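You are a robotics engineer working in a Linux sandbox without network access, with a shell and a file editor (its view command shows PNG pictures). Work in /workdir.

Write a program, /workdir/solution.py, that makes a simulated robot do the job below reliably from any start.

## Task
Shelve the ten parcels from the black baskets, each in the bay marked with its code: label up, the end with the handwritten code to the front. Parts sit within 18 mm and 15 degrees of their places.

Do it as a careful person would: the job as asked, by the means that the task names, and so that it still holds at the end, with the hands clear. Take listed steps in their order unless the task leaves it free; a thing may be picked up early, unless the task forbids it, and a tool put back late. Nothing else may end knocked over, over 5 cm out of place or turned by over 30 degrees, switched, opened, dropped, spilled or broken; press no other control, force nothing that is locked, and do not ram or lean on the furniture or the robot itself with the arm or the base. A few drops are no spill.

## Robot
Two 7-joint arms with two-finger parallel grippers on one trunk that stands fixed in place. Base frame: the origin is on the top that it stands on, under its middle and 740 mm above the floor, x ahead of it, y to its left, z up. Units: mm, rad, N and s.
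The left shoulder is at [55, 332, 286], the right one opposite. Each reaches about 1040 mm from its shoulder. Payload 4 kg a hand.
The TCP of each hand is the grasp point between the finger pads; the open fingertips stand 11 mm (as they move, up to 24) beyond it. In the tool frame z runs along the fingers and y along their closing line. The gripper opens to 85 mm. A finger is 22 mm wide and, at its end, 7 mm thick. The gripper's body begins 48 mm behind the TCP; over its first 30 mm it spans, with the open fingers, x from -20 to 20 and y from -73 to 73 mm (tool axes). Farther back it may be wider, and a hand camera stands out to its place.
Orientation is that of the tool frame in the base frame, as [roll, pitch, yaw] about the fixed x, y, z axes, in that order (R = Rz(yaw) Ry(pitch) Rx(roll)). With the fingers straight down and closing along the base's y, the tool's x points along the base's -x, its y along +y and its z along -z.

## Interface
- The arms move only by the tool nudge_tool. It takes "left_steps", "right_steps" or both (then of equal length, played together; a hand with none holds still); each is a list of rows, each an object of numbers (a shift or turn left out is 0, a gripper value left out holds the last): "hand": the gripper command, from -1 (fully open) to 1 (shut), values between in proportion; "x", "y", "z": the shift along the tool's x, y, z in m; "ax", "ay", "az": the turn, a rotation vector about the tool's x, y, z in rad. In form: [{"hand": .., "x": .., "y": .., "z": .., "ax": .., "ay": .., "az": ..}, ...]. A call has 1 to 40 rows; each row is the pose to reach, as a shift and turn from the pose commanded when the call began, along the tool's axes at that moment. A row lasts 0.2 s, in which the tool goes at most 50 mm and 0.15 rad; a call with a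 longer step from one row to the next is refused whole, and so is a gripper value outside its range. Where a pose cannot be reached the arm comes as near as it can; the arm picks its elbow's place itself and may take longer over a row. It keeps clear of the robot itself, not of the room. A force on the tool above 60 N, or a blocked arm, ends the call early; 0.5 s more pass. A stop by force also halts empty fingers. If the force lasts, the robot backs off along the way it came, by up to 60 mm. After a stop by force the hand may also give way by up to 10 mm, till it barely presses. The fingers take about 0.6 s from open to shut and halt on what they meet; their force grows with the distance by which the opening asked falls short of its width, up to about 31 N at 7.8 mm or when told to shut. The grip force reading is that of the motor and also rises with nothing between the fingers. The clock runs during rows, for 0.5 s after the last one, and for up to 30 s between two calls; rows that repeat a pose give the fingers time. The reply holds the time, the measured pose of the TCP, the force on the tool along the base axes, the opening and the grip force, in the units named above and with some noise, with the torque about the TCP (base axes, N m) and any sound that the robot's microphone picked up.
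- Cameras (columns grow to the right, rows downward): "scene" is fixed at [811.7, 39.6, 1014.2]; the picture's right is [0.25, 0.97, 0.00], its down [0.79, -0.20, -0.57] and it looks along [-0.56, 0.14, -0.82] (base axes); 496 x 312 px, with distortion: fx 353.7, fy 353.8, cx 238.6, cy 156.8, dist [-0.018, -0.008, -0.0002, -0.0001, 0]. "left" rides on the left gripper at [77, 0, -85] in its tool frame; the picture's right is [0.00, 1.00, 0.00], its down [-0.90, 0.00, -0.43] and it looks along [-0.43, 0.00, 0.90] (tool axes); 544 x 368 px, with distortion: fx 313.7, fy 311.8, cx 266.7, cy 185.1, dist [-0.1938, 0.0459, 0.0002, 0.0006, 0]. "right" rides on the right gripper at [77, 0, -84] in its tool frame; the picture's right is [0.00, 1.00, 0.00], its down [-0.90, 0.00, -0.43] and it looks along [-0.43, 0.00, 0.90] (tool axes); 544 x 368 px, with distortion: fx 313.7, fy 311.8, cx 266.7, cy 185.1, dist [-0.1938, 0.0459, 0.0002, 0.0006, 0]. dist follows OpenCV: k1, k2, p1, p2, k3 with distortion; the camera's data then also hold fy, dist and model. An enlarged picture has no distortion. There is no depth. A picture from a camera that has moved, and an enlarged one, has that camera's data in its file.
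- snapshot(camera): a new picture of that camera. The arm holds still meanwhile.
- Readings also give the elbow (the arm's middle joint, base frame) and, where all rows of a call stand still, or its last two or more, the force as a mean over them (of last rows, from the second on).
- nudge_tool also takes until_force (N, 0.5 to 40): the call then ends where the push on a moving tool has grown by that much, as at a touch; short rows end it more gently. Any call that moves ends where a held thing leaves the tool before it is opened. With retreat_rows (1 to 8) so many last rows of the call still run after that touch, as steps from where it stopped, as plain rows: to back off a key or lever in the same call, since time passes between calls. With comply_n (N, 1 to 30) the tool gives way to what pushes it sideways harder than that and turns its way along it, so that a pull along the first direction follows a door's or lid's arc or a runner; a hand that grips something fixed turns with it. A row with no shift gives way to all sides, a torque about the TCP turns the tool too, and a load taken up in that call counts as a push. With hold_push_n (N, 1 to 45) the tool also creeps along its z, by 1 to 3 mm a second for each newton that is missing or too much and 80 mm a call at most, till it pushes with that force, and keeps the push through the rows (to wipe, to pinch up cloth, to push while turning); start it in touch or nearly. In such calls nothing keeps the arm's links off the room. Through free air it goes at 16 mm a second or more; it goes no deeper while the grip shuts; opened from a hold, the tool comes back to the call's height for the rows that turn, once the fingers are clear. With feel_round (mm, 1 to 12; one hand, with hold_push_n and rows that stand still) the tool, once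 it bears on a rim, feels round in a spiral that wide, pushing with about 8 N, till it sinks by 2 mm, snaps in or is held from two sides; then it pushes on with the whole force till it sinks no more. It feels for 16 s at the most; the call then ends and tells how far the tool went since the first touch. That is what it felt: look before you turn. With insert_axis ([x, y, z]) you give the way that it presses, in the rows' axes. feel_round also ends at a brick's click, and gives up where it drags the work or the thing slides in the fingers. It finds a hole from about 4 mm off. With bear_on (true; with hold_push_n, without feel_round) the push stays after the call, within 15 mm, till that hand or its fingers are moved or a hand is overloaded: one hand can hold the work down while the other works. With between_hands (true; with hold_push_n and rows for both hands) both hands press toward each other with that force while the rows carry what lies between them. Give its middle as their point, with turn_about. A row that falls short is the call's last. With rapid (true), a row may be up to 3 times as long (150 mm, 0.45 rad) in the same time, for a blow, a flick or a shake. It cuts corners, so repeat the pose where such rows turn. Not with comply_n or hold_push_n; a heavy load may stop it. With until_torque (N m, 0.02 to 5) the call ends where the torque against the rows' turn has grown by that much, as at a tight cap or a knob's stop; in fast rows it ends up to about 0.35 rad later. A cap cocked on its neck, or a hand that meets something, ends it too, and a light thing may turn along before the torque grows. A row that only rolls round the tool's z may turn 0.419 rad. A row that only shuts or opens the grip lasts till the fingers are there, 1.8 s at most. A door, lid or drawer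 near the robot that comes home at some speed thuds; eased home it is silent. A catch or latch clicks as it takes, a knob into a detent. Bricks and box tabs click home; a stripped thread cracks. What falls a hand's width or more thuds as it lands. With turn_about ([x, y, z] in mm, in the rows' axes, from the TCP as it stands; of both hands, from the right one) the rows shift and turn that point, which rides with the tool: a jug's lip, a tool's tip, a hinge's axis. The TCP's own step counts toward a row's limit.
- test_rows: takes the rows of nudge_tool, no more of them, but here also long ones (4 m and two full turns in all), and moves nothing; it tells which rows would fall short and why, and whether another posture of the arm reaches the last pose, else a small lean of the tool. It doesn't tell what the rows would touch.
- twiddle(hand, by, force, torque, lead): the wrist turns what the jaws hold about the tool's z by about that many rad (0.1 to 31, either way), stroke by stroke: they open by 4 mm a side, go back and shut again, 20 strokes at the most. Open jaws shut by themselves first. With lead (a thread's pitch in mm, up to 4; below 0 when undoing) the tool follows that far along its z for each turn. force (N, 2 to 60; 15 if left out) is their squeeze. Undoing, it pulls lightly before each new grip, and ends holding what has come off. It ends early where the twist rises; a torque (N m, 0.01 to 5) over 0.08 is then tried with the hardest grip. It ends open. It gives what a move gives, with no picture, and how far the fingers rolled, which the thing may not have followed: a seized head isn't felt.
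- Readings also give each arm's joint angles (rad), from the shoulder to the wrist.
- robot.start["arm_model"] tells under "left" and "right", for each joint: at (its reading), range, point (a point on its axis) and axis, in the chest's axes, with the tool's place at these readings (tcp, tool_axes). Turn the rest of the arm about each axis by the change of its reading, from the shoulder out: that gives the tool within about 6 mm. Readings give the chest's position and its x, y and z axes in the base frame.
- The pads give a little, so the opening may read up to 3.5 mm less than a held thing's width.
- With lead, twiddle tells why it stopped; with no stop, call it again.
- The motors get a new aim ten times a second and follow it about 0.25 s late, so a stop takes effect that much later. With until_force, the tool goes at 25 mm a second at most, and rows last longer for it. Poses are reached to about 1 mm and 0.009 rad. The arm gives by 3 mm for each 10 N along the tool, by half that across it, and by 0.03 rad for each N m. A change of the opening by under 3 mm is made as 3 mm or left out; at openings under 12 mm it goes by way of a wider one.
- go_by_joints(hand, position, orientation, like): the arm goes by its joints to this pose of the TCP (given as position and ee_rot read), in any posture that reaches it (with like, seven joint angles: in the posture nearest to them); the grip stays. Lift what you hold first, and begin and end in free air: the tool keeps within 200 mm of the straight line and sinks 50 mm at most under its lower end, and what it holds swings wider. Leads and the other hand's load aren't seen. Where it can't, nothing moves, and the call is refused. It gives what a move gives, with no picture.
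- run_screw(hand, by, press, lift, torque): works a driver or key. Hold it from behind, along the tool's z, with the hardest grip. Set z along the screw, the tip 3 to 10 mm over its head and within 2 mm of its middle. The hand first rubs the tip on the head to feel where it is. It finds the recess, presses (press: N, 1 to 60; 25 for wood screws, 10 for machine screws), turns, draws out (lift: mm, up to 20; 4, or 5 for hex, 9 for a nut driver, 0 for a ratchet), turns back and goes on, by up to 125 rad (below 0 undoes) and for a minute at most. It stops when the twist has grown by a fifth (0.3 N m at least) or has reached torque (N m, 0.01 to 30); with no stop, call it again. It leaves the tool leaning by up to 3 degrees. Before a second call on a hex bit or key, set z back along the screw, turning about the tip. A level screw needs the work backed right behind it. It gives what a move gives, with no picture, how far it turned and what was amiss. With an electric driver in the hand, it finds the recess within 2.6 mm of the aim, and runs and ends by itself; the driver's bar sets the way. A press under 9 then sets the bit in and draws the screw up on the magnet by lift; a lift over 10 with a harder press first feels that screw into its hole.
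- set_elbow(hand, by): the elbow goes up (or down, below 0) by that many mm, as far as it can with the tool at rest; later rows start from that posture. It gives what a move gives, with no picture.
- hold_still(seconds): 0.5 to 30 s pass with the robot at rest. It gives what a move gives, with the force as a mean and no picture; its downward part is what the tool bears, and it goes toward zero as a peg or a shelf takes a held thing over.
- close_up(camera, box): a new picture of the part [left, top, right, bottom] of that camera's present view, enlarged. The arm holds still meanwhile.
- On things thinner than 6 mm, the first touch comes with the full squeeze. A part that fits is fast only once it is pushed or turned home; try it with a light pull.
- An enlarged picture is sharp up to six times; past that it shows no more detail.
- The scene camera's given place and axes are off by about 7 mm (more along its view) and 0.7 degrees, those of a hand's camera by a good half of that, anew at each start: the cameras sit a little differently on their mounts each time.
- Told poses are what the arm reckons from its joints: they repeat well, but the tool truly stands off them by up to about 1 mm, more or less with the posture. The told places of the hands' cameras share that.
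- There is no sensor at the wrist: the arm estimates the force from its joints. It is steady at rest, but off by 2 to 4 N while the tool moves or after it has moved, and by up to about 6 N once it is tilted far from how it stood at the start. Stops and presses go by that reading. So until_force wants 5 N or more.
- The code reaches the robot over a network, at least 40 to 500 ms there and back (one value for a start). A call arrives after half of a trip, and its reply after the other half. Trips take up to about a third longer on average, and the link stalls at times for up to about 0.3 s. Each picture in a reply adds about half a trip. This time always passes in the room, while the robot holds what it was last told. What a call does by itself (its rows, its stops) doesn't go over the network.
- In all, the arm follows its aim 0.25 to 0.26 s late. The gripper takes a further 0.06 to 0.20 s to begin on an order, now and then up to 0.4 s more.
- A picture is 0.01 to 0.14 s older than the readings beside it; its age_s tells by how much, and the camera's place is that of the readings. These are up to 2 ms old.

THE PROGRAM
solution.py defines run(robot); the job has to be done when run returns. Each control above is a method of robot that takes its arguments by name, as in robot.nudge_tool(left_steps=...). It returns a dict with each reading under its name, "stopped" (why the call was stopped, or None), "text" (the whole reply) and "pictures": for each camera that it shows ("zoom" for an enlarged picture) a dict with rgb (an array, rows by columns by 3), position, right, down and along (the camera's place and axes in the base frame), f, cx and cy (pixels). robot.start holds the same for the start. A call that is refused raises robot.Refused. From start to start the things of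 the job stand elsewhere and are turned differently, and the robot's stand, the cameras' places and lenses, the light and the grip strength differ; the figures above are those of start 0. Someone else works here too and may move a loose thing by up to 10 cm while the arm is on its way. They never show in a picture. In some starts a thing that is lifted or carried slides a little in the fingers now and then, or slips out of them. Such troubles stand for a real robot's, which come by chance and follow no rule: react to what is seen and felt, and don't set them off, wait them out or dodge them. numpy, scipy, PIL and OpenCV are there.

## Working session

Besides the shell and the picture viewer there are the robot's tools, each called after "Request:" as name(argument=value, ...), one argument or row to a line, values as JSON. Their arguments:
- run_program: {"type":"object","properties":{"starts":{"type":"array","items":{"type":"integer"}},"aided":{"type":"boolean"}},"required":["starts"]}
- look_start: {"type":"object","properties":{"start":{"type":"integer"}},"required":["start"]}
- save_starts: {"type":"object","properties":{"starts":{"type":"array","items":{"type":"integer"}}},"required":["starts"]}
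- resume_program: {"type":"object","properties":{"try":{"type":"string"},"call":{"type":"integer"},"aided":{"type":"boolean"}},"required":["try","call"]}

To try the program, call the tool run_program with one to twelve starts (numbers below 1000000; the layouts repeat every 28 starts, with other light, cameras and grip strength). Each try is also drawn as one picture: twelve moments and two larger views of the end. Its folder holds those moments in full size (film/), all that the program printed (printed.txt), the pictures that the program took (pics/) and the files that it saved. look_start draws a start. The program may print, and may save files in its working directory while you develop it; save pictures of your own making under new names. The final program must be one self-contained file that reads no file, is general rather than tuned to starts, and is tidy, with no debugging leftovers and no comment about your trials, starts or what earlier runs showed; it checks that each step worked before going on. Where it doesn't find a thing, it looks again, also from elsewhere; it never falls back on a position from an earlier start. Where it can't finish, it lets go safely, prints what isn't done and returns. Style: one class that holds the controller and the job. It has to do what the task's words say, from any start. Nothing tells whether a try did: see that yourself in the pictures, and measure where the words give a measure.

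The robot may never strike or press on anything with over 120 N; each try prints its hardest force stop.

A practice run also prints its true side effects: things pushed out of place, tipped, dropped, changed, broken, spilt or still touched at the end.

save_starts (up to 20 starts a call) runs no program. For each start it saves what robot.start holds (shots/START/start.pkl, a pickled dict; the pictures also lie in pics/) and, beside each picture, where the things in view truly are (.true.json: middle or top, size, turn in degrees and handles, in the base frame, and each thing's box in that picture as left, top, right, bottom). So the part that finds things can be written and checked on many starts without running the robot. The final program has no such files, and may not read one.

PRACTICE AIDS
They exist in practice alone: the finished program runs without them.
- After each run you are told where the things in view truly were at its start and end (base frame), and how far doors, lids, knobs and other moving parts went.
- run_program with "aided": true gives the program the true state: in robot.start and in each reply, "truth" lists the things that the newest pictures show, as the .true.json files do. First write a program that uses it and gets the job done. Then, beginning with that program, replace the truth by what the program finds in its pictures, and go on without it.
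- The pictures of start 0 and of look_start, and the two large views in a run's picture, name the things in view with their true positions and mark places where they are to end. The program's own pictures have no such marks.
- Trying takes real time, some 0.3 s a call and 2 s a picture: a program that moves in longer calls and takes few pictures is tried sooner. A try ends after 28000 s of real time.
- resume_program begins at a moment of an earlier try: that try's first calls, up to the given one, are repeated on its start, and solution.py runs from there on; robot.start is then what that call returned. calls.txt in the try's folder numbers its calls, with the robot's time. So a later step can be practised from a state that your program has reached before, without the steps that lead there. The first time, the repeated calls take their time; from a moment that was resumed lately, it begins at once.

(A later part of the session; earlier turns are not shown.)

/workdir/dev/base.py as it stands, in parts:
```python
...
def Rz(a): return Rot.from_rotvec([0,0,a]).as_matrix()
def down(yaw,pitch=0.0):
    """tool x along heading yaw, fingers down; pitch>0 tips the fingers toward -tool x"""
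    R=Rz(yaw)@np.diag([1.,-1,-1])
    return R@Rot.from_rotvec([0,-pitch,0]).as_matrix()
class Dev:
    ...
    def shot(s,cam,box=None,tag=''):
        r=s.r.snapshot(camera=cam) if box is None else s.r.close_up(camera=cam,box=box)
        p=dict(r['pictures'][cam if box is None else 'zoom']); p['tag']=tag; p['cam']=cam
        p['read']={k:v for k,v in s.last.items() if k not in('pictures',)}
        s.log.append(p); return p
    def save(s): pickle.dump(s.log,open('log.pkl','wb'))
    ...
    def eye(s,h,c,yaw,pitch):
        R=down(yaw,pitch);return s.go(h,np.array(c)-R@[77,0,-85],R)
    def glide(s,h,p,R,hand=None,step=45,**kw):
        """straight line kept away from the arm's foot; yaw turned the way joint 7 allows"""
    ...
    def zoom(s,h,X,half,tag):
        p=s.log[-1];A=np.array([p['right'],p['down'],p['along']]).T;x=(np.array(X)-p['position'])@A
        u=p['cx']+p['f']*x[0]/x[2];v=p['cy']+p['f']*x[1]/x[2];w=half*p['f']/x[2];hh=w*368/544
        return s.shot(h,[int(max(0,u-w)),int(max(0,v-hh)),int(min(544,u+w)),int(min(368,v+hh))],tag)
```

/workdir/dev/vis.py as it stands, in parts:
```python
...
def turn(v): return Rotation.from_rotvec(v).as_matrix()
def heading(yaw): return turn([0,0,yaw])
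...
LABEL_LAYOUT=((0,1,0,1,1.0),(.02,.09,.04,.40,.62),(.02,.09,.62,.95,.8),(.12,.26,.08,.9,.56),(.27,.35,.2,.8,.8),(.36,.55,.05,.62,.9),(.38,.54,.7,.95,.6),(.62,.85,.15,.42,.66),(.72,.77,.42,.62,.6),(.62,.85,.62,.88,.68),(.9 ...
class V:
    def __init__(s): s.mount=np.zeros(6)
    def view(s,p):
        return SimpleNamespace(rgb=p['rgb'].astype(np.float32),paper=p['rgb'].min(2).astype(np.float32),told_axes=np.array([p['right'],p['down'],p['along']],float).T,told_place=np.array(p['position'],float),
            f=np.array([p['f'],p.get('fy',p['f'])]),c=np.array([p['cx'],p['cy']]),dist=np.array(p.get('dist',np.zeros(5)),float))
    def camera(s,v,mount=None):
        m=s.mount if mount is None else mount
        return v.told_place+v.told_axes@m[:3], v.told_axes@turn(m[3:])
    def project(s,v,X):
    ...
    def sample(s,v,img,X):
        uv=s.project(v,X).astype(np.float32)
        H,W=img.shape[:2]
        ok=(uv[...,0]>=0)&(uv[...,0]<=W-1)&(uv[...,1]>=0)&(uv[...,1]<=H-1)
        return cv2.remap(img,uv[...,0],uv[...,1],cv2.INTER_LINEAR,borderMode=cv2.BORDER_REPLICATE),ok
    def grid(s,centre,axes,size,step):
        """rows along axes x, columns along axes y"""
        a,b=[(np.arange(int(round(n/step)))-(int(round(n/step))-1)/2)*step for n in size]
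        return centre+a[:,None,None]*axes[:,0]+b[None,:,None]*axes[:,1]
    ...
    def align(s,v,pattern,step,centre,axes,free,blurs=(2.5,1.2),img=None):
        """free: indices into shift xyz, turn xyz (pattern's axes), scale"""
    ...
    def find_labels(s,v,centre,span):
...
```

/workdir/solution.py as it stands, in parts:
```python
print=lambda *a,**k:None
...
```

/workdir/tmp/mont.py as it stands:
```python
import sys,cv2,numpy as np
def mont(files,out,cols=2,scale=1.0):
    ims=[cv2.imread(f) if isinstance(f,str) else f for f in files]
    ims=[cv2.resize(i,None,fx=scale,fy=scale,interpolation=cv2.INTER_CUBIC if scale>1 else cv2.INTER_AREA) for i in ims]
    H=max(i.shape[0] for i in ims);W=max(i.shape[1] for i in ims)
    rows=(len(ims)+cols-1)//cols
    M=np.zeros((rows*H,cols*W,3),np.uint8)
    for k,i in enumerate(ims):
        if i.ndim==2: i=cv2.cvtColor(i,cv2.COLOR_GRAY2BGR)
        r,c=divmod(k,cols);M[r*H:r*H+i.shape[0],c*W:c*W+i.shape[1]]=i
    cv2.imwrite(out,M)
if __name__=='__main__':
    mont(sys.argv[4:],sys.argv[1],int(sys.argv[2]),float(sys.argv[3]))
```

```bash
cd /workdir; cat >> dev/vis.py <<'E'
    def direction(s,v,X):
        """the point's direction in the camera's own axes, as presently calibrated"""
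        C,A=s.camera(v);q=(X-C)@A;return q[:2]/q[2]
    def calibrate(s,tracks,points):
        """tracks: per point a list of (view, direction)"""
        idx=np.array([i for i,t in enumerate(tracks) for _ in t]);obs=np.array([d for t in tracks for _,d in t])
        A=np.array([v.told_axes for t in tracks for v,_ in t]);C=np.array([v.told_place for t in tracks for v,_ in t])
        def res(x):
            q=(np.einsum('ni,nij->nj',x[6:].reshape(-1,3)[idx]-C,A)-x[:3])@turn(x[3:6]/300)
            e=(q[:,:2]-obs*q[:,2:])/0.4
            return np.r_[e.ravel(),x[:3]/3,x[3:6]/2]
        r=optimize.least_squares(res,np.r_[s.mount[:3],s.mount[3:]*300,np.ravel(points)],loss='soft_l1')
        s.mount=np.r_[r.x[:3],r.x[3:6]/300]
        return r.x[6:].reshape(-1,3),r.fun[:-6]*0.4
E
cat > dev/cal.py <<'E'
import sys,glob,pickle,time;sys.path.insert(0,'dev');sys.path.insert(0,'tmp')
from vis import *
def survey(f):
    L=pickle.load(open(f,'rb'));T=[t for t in L[0]['T'] if 'parcel' in t['name']]
    s=V();views=[s.view(p) for p in L if p['tag'] in('over','top')];P=[]
    for p in L:
        if p['tag']=='topz':
            v=s.view(p);l=max(s.find_labels(v,np.r_[v.told_place[:2],58],70),key=lambda l:l.score);l.view=v;P.append(l)
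    for it in range(2):
        tracks=[]
        for l in P:
            ax=heading(l.yaw);tex,_=s.sample(l.view,cv2.GaussianBlur(l.view.paper,(0,0),.8),s.grid(l.centre,ax,(1.5*l.width,1.05*l.width),0.8))
            tr=[(l.view,s.direction(l.view,l.centre))]
            for v in views:
                if np.linalg.norm(v.told_place-l.view.told_place)<5 or np.linalg.norm(v.told_place[:2]-l.centre[:2])>220: continue
                f=s.align(v,tex,0.8,l.centre,ax,[0,1,5,6],(5,2.5,1.2) if it==0 else (1.2,))
                if f and f.score>0.85 and f.seen>0.95: tr.append((v,s.direction(v,f.centre)))
            tracks.append(tr)
        X,e=s.calibrate(tracks,[l.centre for l in P])
        for l,x in zip(P,X):
            C,_=s.camera(l.view);l.width*=(C[2]-x[2])/(C[2]-l.centre[2]);l.centre=x
    return s,L,T,P,tracks,e
if __name__=='__main__':
  for f in sorted(glob.glob('runs/00[78]_*/log.pkl')):
    s,L,T,P,tracks,e=survey(f);E=[]
    for l in P:
        t=min(T,key=lambda t:np.hypot(*(l.centre[:2]-t['centre'][:2])));E.append([*(l.centre-[*t['centre'][:2],t['foot_top_z'][1]]),l.width/.9-t['size'][0]])
    E=np.array(E);print(f[5:-8],[len(t) for t in tracks],'rms',e.std().round(2),'mount',(s.mount*[1,1,1,57,57,57]).round(1),'mean',E.mean(0).round(1),'max',abs(E-E.mean(0)).max(0).round(1))
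E
python3 dev/cal.py
```

```text
007_start3 [2, 3, 5, 3, 4, 3, 2, 4, 4, 2] rms 0.12 mount [-2.2  0.3  0.5 -0.1  0.4  0.2] mean [ 0.3 -0.3  2.2 -0.5] max [0.8 0.9 1.  0.4]
007_start6 [4, 2, 4, 4, 3, 2, 3, 5, 3, 4] rms 0.15 mount [ 1.6 -1.3 -0.1  0.4  0.1 -0.3] mean [ 0.2 -0.3  4.4 -0.6] max [0.6 0.8 0.5 0.5]
008_start10 [2, 3, 5, 3, 4, 3, 2, 6, 4, 3] rms 0.1 mount [-0.2 -3.3 -0.8  0.1 -0.1  0.1] mean [ 0.2  0.1 -0.1 -0.9] max [0.5 0.5 1.4 0.3]
008_start11 [3, 3, 5, 4, 4, 2, 3, 5, 3, 4] rms 0.09 mount [-4.9 -0.4 -0.4 -0.1  0.1  0.2] mean [-0.   0.2  3.  -0.8] max [0.8 0.7 0.7 0.5]
008_start17 [2, 3, 5, 3, 5, 3, 2, 4, 4, 3] rms 0.12 mount [-0.  -1.  -0.3 -0.5  0.3 -0.3] mean [-0.2 -0.5  4.4 -0.9] max [0.9 0.8 1.8 0.3]
008_start2 [2, 3, 5, 3, 4, 3, 2, 6, 4, 4] rms 0.2 mount [ 1.3 -2.7 -1.  -0.1  0.2 -0.1] mean [-0.1 -0.2 -0.1 -1. ] max [0.8 1.3 2.1 0.2]
008_start22 [2, 3, 5, 3, 4, 3, 3, 5, 4, 4] rms 0.12 mount [-2.4 -2.7 -1.8 -0.1  0.2  0.2] mean [ 0.2 -0.1 -1.5 -0.9] max [1.3 1.1 1.3 0.6]
008_start25 [2, 3, 4, 3, 4, 3, 2, 6, 4, 3] rms 0.12 mount [-0.1 -3.1 -0.4 -0.  -0.3  0.3] mean [-0.5 -0.2 -3.9 -0.6] max [1.  0.8 1.6 0.2]
008_start4 [3, 2, 5, 4, 3, 2, 3, 5, 3, 4] rms 0.09 mount [-3.   1.3  1.3  0.3  0.  -0.1] mean [ 0.3 -0.   6.  -0.6] max [0.7 0.8 1.1 0.4]
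008_start5 [2, 3, 4, 3, 4, 3, 2, 5, 4, 3] rms 0.14 mount [1.6 0.9 0.  0.1 0.3 0.3] mean [-0.4  0.4  0.8 -0.9] max [0.6 0.5 1.8 0.3]
```

```bash
cd /workdir; cat > tmp/t.py <<'E'
import sys;sys.path.insert(0,'dev')
from cal import *
from mont import mont
ims=[]
FA=np.array([[0,0,1],[0,1,0],[-1,0,0.]])
for f in ['runs/008_start10/log.pkl','runs/008_start22/log.pkl','runs/007_start6/log.pkl']:
    s,L,T,P,tracks,e=survey(f)
    R=[s.view(p) for p in L if p['tag']=='rackz'];R0=[s.view(p) for p in L if p['tag']=='rack']
    y=R0[0].told_place[1]
    # plane sweep for the front planes
    for tier,(x0,z0) in enumerate([(420,25),(281,125)]):
        best=[]
        for x in np.arange(x0-40,x0+40,1.):
            G=s.grid(np.array([x,y,z0]),FA,(30,300),1)
            I=[s.sample(v,v.paper,G) for v in R0];m=I[0][1]&I[1][1]&I[2][1]
            I=[(i-cv2.GaussianBlur(i,(0,0),5))[m] for i,_ in I]
            best.append((np.corrcoef(I)[np.triu_indices(3,1)].mean(),x))
        sc,x=max(best);print(f,tier,y,x,round(sc,2))
        G=s.grid(np.array([x,y,z0]),FA,(50,480),1/3)
        a,oa=s.sample(R[tier],R[tier].rgb,G);b,ob=s.sample(R[2+tier],R[2+tier].rgb,G)
        h=G.shape[1]//2;a[:,:h]=b[:,:h];ims.append(a[:,:,::-1].astype(np.uint8))
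mont(ims,'tmp/m.png',1,1)
E
python3 tmp/t.py
```

```text
runs/008_start10/log.pkl 0 -339.8 420.0 0.84
runs/008_start10/log.pkl 1 -339.8 280.0 0.89
runs/008_start22/log.pkl 0 -329.2 420.0 0.9
runs/008_start22/log.pkl 1 -329.2 280.0 0.91
runs/007_start6/log.pkl 0 253.0 422.0 0.63
runs/007_start6/log.pkl 1 253.0 281.0 0.58
```

View /workdir/tmp/m.png

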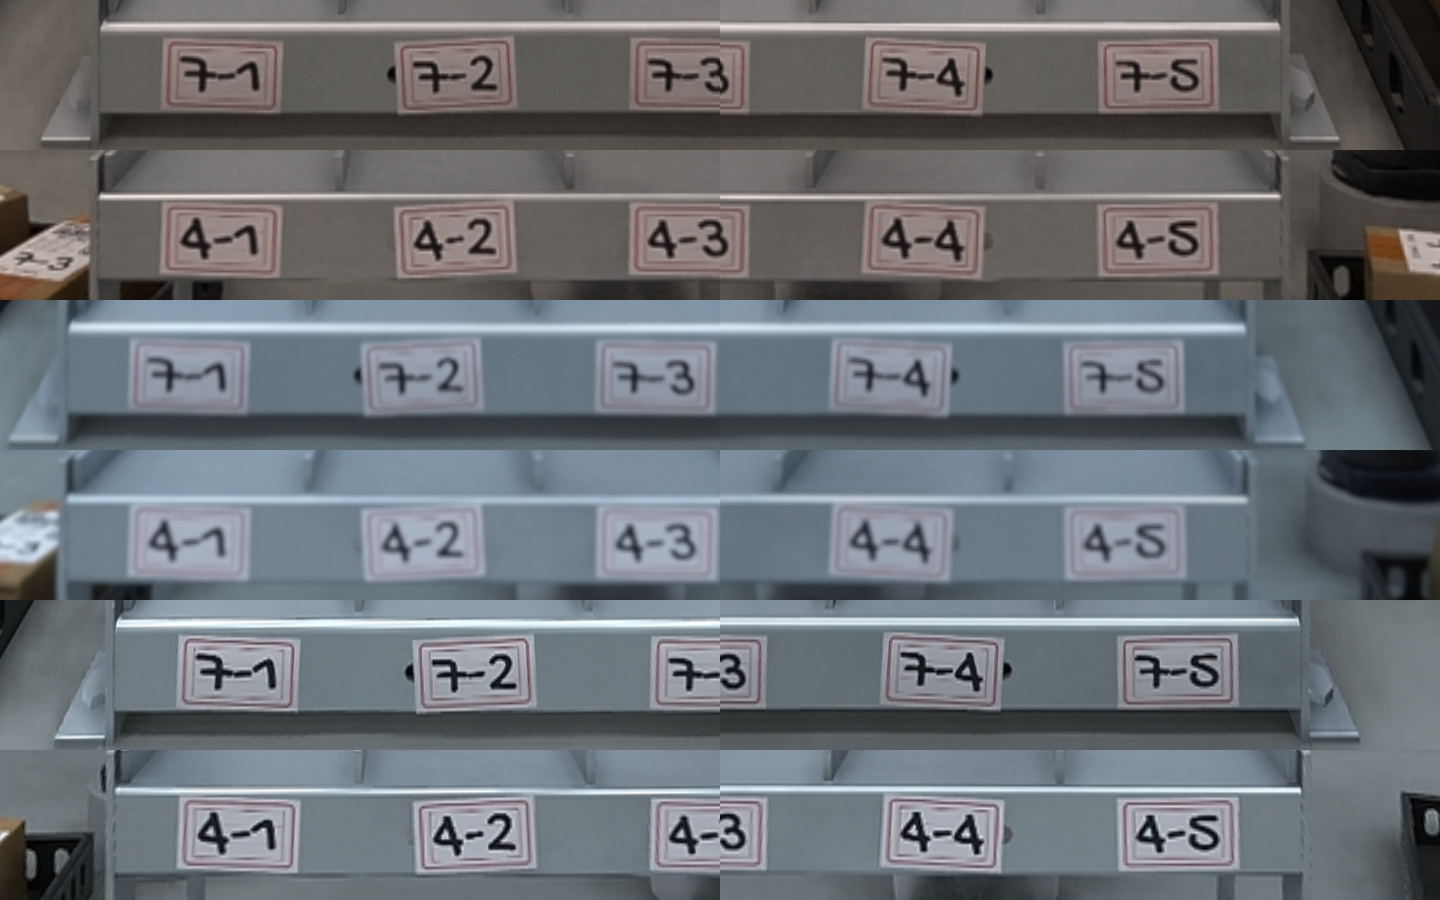

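```bash
cd /workdir; cat >> dev/vis.py <<'E'
    def tag_pattern(s,step,count=1):
        u,v=np.moveaxis(s.grid(np.zeros(3),np.eye(3),(28,48+78*(count-1)),step/2)[...,:2],-1,0)
        v=abs((v+39)%78-39);u=abs(u)
        img=np.where((u<12)&(v<20),1.,.78)
        img[(u<6.5)&(v>4.5)&(v<13)]=.62
        img[(u<1)&(v<13)]=.45
        return cv2.resize(img.astype(np.float32),None,fx=.5,fy=.5,interpolation=cv2.INTER_AREA)
    def find_rack(s,v,y):
        step=1.5;row=s.tag_pattern(step,5);red=np.ascontiguousarray(v.rgb[...,0]);best=(-1,)
        for yaw in np.radians(np.arange(-15,16,1.5)):
            A=heading(yaw)
            for x in np.arange(340,500,3.):
                r=0
                for back,z in TAGS:
                    G=s.grid(np.array([x,y,z])-back*A[:,0],A@FACE,(len(row)*step,660),step)
                    r=r+cv2.matchTemplate(s.sample(v,red,G)[0],row,cv2.TM_CCOEFF_NORMED)[0]/2
                j=int(np.argmax(r))
                if r[j]>best[0]: best=(r[j],np.array([x,y,0])+A[:,1]*(j-(len(r)-1)/2)*step,yaw)
        return best
    def glyphs(s,v,centre,axes,size):
        P,_=s.sample(v,np.ascontiguousarray(v.rgb[...,0]),s.grid(centre,axes,size,size[0]/60))
        P=cv2.GaussianBlur(P,(0,0),1)
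        white,black=np.percentile(P,[70,4]);ink=np.clip((white-P)/(white-black+1e-6),0,1)
        n,lab,st,_=cv2.connectedComponentsWithStats((ink>0.5).astype(np.uint8))
        H,W=ink.shape
        keep=[i for i in range(1,n) if st[i,4]>40 and st[i,1]<0.65*H and st[i,1]+st[i,3]>0.35*H and st[i,0]+st[i,2]>0.08*W and st[i,0]<0.92*W]
        if not keep: return None
        mask=np.isin(lab,keep);ink*=cv2.dilate(mask.astype(np.uint8),np.ones((5,5)))
        out=[];cols=np.flatnonzero(mask.any(0));w=int(0.36*(cols[-1]-cols[0]))
        for a,b in((cols[0],cols[0]+w),(cols[-1]-w,cols[-1])):
            rows=np.flatnonzero(mask[:,a:b+1].any(1))
            g=cv2.resize(ink[rows[0]:rows[-1]+1,a:b+1],(24,32),interpolation=cv2.INTER_AREA)
            out.append(cv2.GaussianBlur(np.pad(g,4),(0,0),1.3))
        return out
    def likeness(s,a,b):
        total=0
        for g,h in zip(a,b):
            best=-1
            for shear in(-.15,0,.15):
                for wide in(.85,1,1.18):
                    M=np.array([[wide,shear,20-16*wide-20*shear],[0,1,2.]])
                    best=max(best,cv2.matchTemplate(cv2.warpAffine(g,M,(40,44)),h,cv2.TM_CCOEFF_NORMED).max())
            total+=best/2
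        return total
E
sed -i 's/^class V:/TAGS=((0,25),(140,120))\nFACE=np.array([[0,0,1],[0,1,0],[-1,0,0.]])\nclass V:/' dev/vis.py
cat > tmp/t.py <<'E'
import sys;sys.path.insert(0,'dev')
from cal import *
from mont import mont
CODE=[7,4,1,5,2,9,0,6,3,8]
ims=[]
for f in sorted(glob.glob('runs/00[78]_*/log.pkl')):
    s,L,T,P,tracks,e=survey(f);t0=time.time()
    R=[s.view(p) for p in L if p['tag']=='rackz'];R0=[s.view(p) for p in L if p['tag']=='rack']
    sc,c,yaw=s.find_rack(R0[0],R0[0].told_place[1]);A=heading(yaw)@FACE;pts=[];scs=[];G=[]
    for back,z in TAGS:
        for k in range(5):
            X=c+heading(yaw)@[-back,78*(k-2),z]
            fits=[(s.align(v,s.tag_pattern(.5),.5,X,A,[0,1],(2.5,1.5),np.ascontiguousarray(v.rgb[...,0])),v) for v in R+R0]
            fits=[(f_,v) for f_,v in fits if f_ and f_.seen>.99 and f_.score>0.4]
            ref,rv=fits[0];scs.append(ref.score)
            tex,_=s.sample(rv,cv2.GaussianBlur(rv.paper,(0,0),.6),s.grid(ref.centre,A,(24,40),.5))
            tr=[(rv,s.direction(rv,ref.centre))]
            for f_,v in fits[1:]:
                g=s.align(v,tex,.5,f_.centre,A,[0,1],(1.5,))
                if g and g.score>.75: tr.append((v,s.direction(v,g.centre)))
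            tracks.append(tr);pts.append(ref.centre);G.append(s.glyphs(rv,ref.centre,A,(19,35)))
    X,e=s.calibrate(tracks,[l.centre for l in P]+pts);E=[];truth=[];GL=[]
    for l,x in zip(P,X):
        k=int(np.argmin([np.hypot(*(l.centre[:2]-t['centre'][:2])) for t in T]));t=T[k];E.append(x-[*t['centre'][:2],t['foot_top_z'][1]]);truth.append(CODE[k])
        GL.append(s.glyphs(l.view,x+heading(l.yaw)@[.335*l.width,0,0],heading(l.yaw),(.43*l.width,.92*l.width)))
    S=np.array([[s.likeness(a,b) for b in G] for a in GL]);d=S[np.arange(10),truth];S2=S.copy();S2[np.arange(10),truth]=-1
    print(f[5:-8],round(sc,2),c[:2].round(),round(np.degrees(yaw),1),round(min(scs),2),[len(t) for t in tracks[10:]],'rms',e.std().round(2),'lab',np.mean(E,0).round(1),X[10:15].mean(0).round(1),X[15:].mean(0).round(1),'read',d.min().round(2),(d-S2.max(1)).min().round(2),round(time.time()-t0,1))
    if len(ims)<6: ims+= [(255*np.hstack([np.hstack(g) for g in G])).astype(np.uint8),(255*np.hstack([np.hstack(GL[truth.index(k)]) for k in range(10)])).astype(np.uint8)]
mont(ims,'tmp/m.png',1,1.5)
E
python3 tmp/t.py
```

```text
Traceback (most recent call last):
  File "/workdir/tmp/t.py", line 26, in <module>
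    S=np.array([[s.likeness(a,b) for b in G] for a in GL]);d=S[np.arange(10),truth];S2=S.copy();S2[np.arange(10),truth]=-1
                 ~~~~~~~~~~^^^^^
  File "/workdir/dev/vis.py", line 176, in likeness
    best=max(best,cv2.matchTemplate(cv2.warpAffine(g,M,(40,44)),h,cv2.TM_CCOEFF_NORMED).max())
                  ~~~~~~~~~~~~~~~~~^^^^^^^^^^^^^^^^^^^^^^^^^^^^^^^^^^^^^^^^^^^^^^^^^^^^
cv2.error: OpenCV(4.12.0) /io/opencv/modules/imgproc/src/templmatch.cpp:1168: error: (-215:Assertion failed) (depth == CV_8U || depth == CV_32F) && type == _templ.type() && _img.dims() <= 2 in function 'matchTemplate'
```

View /workdir/tmp/m.png

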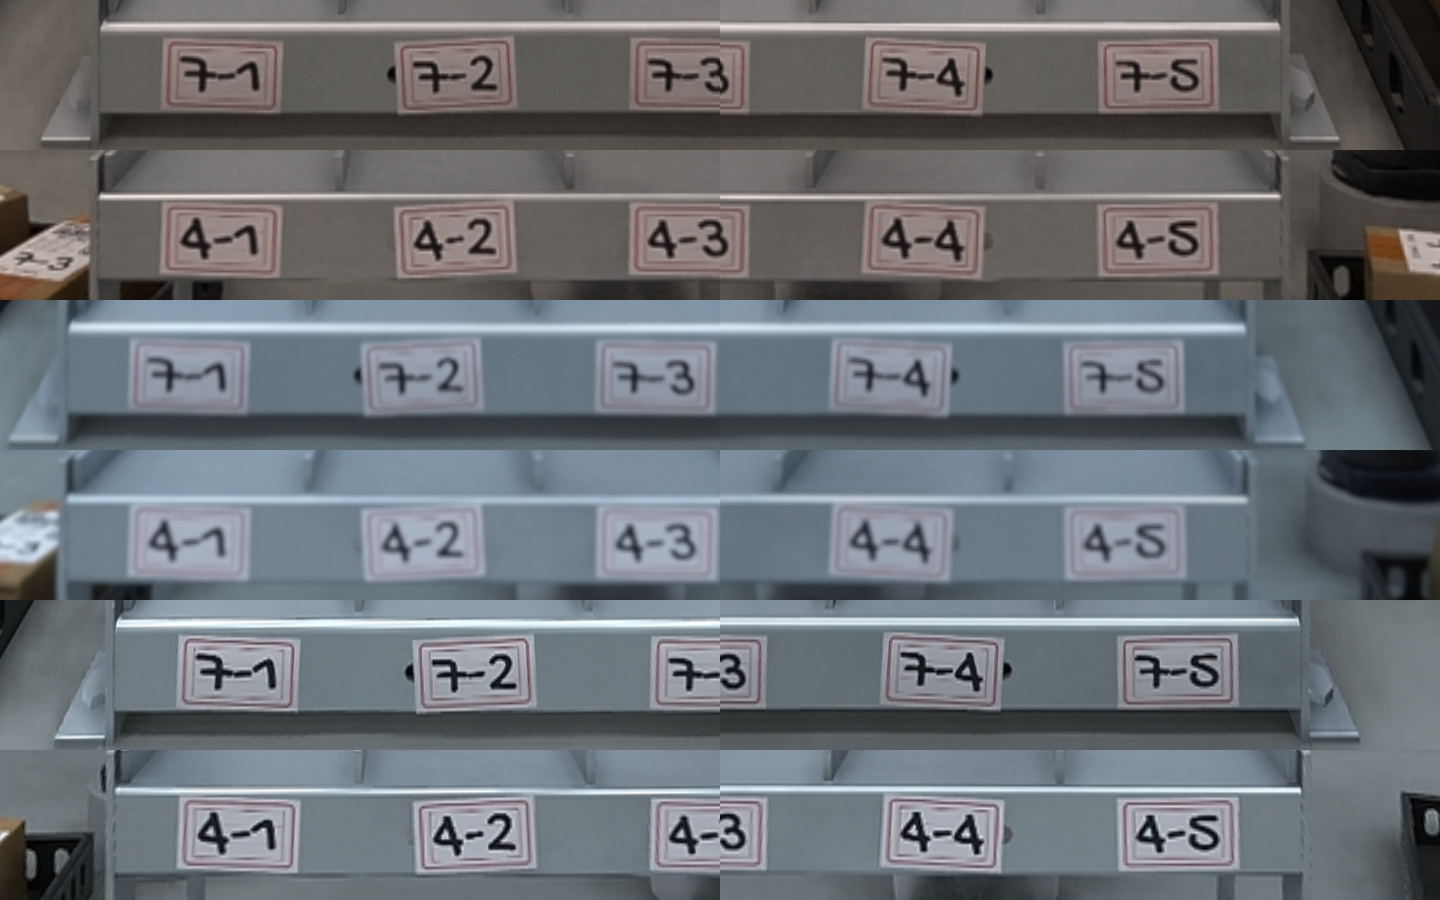

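```bash
cd /workdir; sed -i 's|ink=np.clip((white-P)/(white-black+1e-6),0,1)|ink=np.clip((white-P)/(white-black+1e-6),0,1).astype(np.float32)|' dev/vis.py; python3 tmp/t.py
```

```text
007_start3 0.66 [ 421. -249.] 0.0 0.73 [3, 4, 5, 4, 3, 5, 7, 7, 7, 5] rms 0.11 lab [ 0.3 -0.3  0.8] [ 421.3 -249.6   25.6] [ 281.3 -249.8  120.7] read 0.98 0.09 4.7
007_start6 0.58 [421. 250.] 0.0 0.78 [3, 4, 5, 4, 3, 5, 7, 7, 7, 5] rms 0.16 lab [ 0.2 -0.3  1.4] [421.1 249.7  26.1] [281.3 249.1 121.4] read 0.98 0.09 4.7
008_start10 0.65 [ 421. -350.] 0.0 0.73 [3, 4, 5, 4, 3, 5, 7, 7, 7, 5] rms 0.11 lab [0.2 0.1 1.3] [ 421.4 -349.6   26.2] [ 281.5 -349.8  121.4] read 0.98 0.09 5.2
008_start11 0.63 [421. 250.] 0.0 0.74 [3, 4, 5, 4, 3, 5, 7, 7, 7, 5] rms 0.12 lab [-0.   0.2  0. ] [420.9 250.2  25.6] [281.2 249.8 120.6] read 0.98 0.1 4.8
008_start17 0.56 [ 421. -351.] 0.0 0.76 [3, 4, 5, 4, 3, 5, 7, 7, 7, 5] rms 0.11 lab [-0.2 -0.5  1.1] [ 420.9 -350.2   26. ] [ 281.2 -350.2  121.3] read 0.98 0.09 5.0
008_start2 0.67 [ 421. -350.] 0.0 0.72 [3, 4, 5, 4, 3, 5, 7, 7, 7, 5] rms 0.19 lab [-0.1 -0.2  1.5] [ 421.9 -350.2   25.6] [ 281.8 -349.9  121.1] read 0.97 0.09 4.9
008_start22 0.6 [ 421. -350.] 0.0 0.71 [3, 4, 5, 4, 4, 5, 6, 7, 7, 5] rms 0.12 lab [ 0.2 -0.1 -0.1] [ 420.7 -350.1   25.2] [ 280.9 -350.1  120.5] read 0.96 0.08 5.2
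008_start25 0.55 [ 418. -350.] 0.0 0.74 [3, 4, 5, 4, 4, 5, 5, 7, 7, 5] rms 0.13 lab [-0.5 -0.2 -0.7] [ 419.9 -350.3   26. ] [ 280.7 -350.4  121.4] read 0.98 0.09 4.9
008_start4 0.44 [421. 251.] 0.0 0.8 [3, 4, 5, 4, 3, 5, 6, 7, 7, 5] rms 0.1 lab [ 0.4 -0.   0.3] [420.8 250.3  24.9] [280.7 250.1 120.1] read 0.98 0.09 5.0
008_start5 0.52 [ 421. -350.] 0.0 0.72 [3, 4, 5, 4, 3, 5, 7, 7, 7, 5] rms 0.12 lab [-0.4  0.4  0.6] [ 420.5 -349.6   26.1] [ 280.9 -349.8  121.7] read 0.97 0.09 5.2
```

```bash
cd /workdir; cat > tmp/t2.py <<'E'
import sys;sys.path.insert(0,'dev')
from cal import *
from mont import mont
s,L,T,P,tracks,e=survey('runs/008_start4/log.pkl')
s.mount[2]+=5*.9;s.mount[1]+=5*-.43*-1*0
R=[s.view(p) for p in L if p['tag']=='rackz'];R0=[s.view(p) for p in L if p['tag']=='rack']
s,L,T,P,tracks,e=survey('runs/008_start10/log.pkl')
R=[s.view(p) for p in L if p['tag']=='rackz'];R0=[s.view(p) for p in L if p['tag']=='rack']
y0=-350;ims=[]
# vertical planes through the dividers and side rims, seen obliquely, with a 10 mm grid
SIDE=np.array([[0,1,0],[0,0,-1],[-1,0,0.]])
for v,y,x,z in[(R[0],y0-39+1.5,355,45),(R[2],y0+39-1.5,355,45),(R[1],y0-39+1.5,215,140),(R0[2],y0+117-1.5,215,140)]:
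    G=s.grid(np.array([x,y,z]),SIDE,(50,160),.2);a,_=s.sample(v,v.rgb,G);a=np.clip((a[:,:,::-1]-50)*2,0,255).astype(np.uint8).copy()
    for zz in range(z-20,z+25,5):
        r=int((z+25-zz)*5);cv2.line(a,(0,r),(25,r),(0,255,0));cv2.putText(a,str(zz),(28,r+4),0,.4,(0,255,0));cv2.line(a,(390,r),(410,r),(0,255,0))
    for xx in range(x-75,x+80,10):
        c=int((xx-x+80)*5);cv2.line(a,(c,235),(c,250),(0,255,255));cv2.putText(a,str(xx),(c-12,230),0,.4,(0,255,255))
    ims.append(a)
mont(ims,'tmp/m.png',2,1)
E
python3 tmp/t2.py
```

```text
(no output)
```

View /workdir/tmp/m.png

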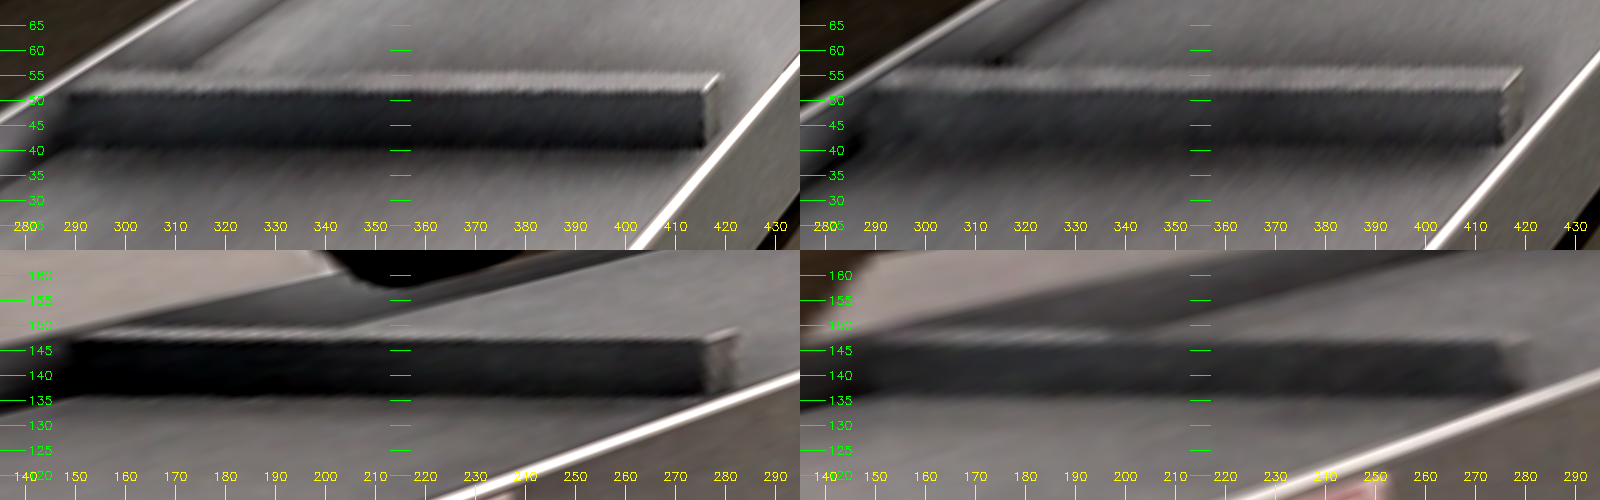

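```bash
cd /workdir; cat > dev/e4.py <<'E'
def run(robot):
    d=Dev(robot);h='right'
    sc=d.shot('scene',tag='scene');C=sc['position']
    P=np.array([560,-330,400.]);x=(C-P)/np.linalg.norm(C-P);y=np.cross([0,0,-1],x);y/=np.linalg.norm(y);z=np.cross(x,y)
    R=np.array([x,y,z]).T
    d.glide(h,P,R)
    for hand in(-1,-0.45,-0.2):
        d.last=robot.nudge_tool(right_steps=[{'hand':hand}]);print(d.last['right_finger_gap'])
        d.log.append(sc);d.zoom('scene',P-z*45,120,'g')
    d.glide(h,P,R@Rz(np.pi/2));d.log.append(sc);d.zoom('scene',P-z*75,170,'g')
    d.glide(h,[218,-350,300],down(0))
    r=robot.test_rows(right_steps=[{'z':0.06},{'z':0.11},{'z':0.13},{'z':0.14},{'z':0.16}]);print({k:v for k,v in r.items() if k in('text','stopped')},list(r))
    d.glide(h,[218,-350,175],down(0));d.shot(h,tag='h');print(d.last['text'])
    d.shot('scene',tag='h')
    d.save()
E
cat dev/base.py dev/e4.py > solution.py
```

```text
(no output)
```

Request:
run_program(
  starts=[9],
)

```text
start 9: the program ran to its end; ended at 22 s after 16 calls; force stops 0; side effects: none; picture: runs/009_start9/film.png
truly, at the start (base frame, mm): coded parcel middle [315.0, -768.0, 35.0], turned 100.0 degrees; coded parcel middle [305.0, -675.0, 28.0], turned -85.0 degrees; coded parcel middle [196.0, -741.0, 39.0], turned -169.0 degrees; coded parcel middle [90.0, -801.0, 32.0], turned -78.0 degrees; coded parcel middle [76.0, -709.0, 27.0], turned 96.0 degrees; coded parcel middle [365.0, -21.0, 37.0], turned 67.0 degrees; coded parcel middle [387.0, 80.0, 33.0], turned 98.0 degrees; coded parcel middle [266.0, -11.0, 30.0], turned -172.0 degrees; coded parcel middle [172.0, -66.0, 36.0], turned 108.0 degrees; coded parcel middle [158.0, 34.0, 26.0], turned -82.0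 degrees; sorting basket middle [195.0, -739.0, 17.0], turned 98.0 degrees; sorting basket middle [281.0, 11.0, 17.0], turned 102.0 degrees
truly, at the end (base frame, mm): coded parcel middle [315.0, -768.0, 35.0], turned 100.0 degrees; coded parcel middle [305.0, -675.0, 28.0], turned -85.0 degrees; coded parcel middle [196.0, -741.0, 39.0], turned -169.0 degrees; coded parcel middle [90.0, -801.0, 32.0], turned -78.0 degrees; coded parcel middle [76.0, -709.0, 27.0], turned 96.0 degrees; coded parcel middle [365.0, -21.0, 37.0], turned 67.0 degrees; coded parcel middle [387.0, 80.0, 33.0], turned 98.0 degrees; coded parcel middle [266.0, -11.0, 30.0], turned -172.0 degrees; coded parcel middle [172.0, -66.0, 36.0], turned 108.0 degrees; coded parcel middle [158.0, 34.0, 26.0], turned -82.0 degrees; sorting basket middle [281.0, 11.0, 17.0], turned 102.0 degrees; sorting basket middle [195.0, -739.0, 17.0], turned 98.0 degrees
right glide [ 560. -330.  400.] err 0.5 0.006 [-0.3  -0.06 -0.27  1.93 -0.08  0.45  0.09] None dt 7.6
85.3
61.9
51.1
right glide [ 560. -330.  400.] err 0.3 0.006 [-0.32 -0.06 -0.29  1.93 -0.1   0.45 -1.47] None dt 5.0
right glide [ 218. -350.  300.] err 0.7 0.003 [-0.02 -0.36  0.07  2.15  0.03  1.35  0.08] None dt 4.6
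{'stopped': None, 'text': 'right hand would fall short: row 5 (row 5: joint 4 at its end (1 is at the shoulder); short by 18.0 mm and 0.0 rad; no clear posture reaches the last pose from here; it does with the tool turned by [0.262, 0.0, 0.0] rad about the base axes)'} ['stopped', 'text', 'right hand would fall short', 'pictures']
right glide [ 218. -350.  175.] err 0.7 0.003 [-0.02 -0.17  0.1   2.5   0.02  0.81  0.1 ] None dt 1.6
t: 21.8
left_position: [458.2, -40.5, 365.9]
left_ee_rot: [3.142, 0.002, -3.142]
left_ft_force: [0.1, -0.4, 0.6]
left_wrist_torque: [0.03, 0.05, -0.01]
left_finger_gap: 85.3
left_finger_force: 0.1
left_joint angles: [0.799, 0.581, 0.117, 0.867, -0.065, 1.695, 2.431]
left_elbow: [226.0, 167.8, 636.9]
right_position: [217.8, -350.7, 175.1]
right_ee_rot: [3.14, 0.002, 0.0]
right_ft_force: [0.4, 0.4, 2.8]
right_wrist_torque: [0.01, 0.1, 0.0]
right_finger_gap: 51.1
right_finger_force: 0.0
right_joint angles: [-0.021, -0.168, 0.096, 2.496, 0.024, 0.813, 0.099]
right_elbow: [-10.0, -333.9, 701.0]
right joints allow a turn about the tool's z of: [3.316, -2.793]
chest position: [-0.1, 0.2, 285.8]
chest axes: [[1.0, 0.0, 0.0], [0.0, 1.0, 0.0], [0.0, 0.0, 1.0]]
```

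```bash
cd /workdir; cat > tmp/t2.py <<'E'
import sys,glob;sys.path.insert(0,'dev')
from cal import *
from mont import mont
L=pickle.load(open(sorted(glob.glob('runs/*_start9/log.pkl'))[-1],'rb'));s=V();ims=[]
for k,p in enumerate([p for p in L if p['tag']=='g']):
    v=s.view(p);R=Rotation.from_euler('xyz',p['read']['right_ee_rot']).as_matrix();P=np.array(p['read']['right_position'])
    A=R[:,[2,1,0]] if k<3 else R[:,[2,0,1]]
    st=.25 if k<3 else .4
    G=s.grid(P-R[:,2]*(40 if k<3 else 70),A,(600*st,760*st),st);a=np.clip(s.sample(v,v.rgb,G)[0][:,:,::-1]*1.7,0,255).astype(np.uint8).copy()
    z0=-(40 if k<3 else 70)-300*st;y0=-380*st
    for zz in range(-180,50,10):
        r=int((zz-z0)/st)
        for yy in range(-150,151,10): cv2.circle(a,(int((yy-y0)/st),r),1,(0,0,255) if zz%50==0 or yy%50==0 else (0,255,0),-1)
        cv2.putText(a,str(zz),(0,r+4),0,.4,(255,0,0))
    ims.append(a)
mont(ims,'tmp/m.png',2,1)
E
python3 tmp/t2.py
```

```text
(no output)
```

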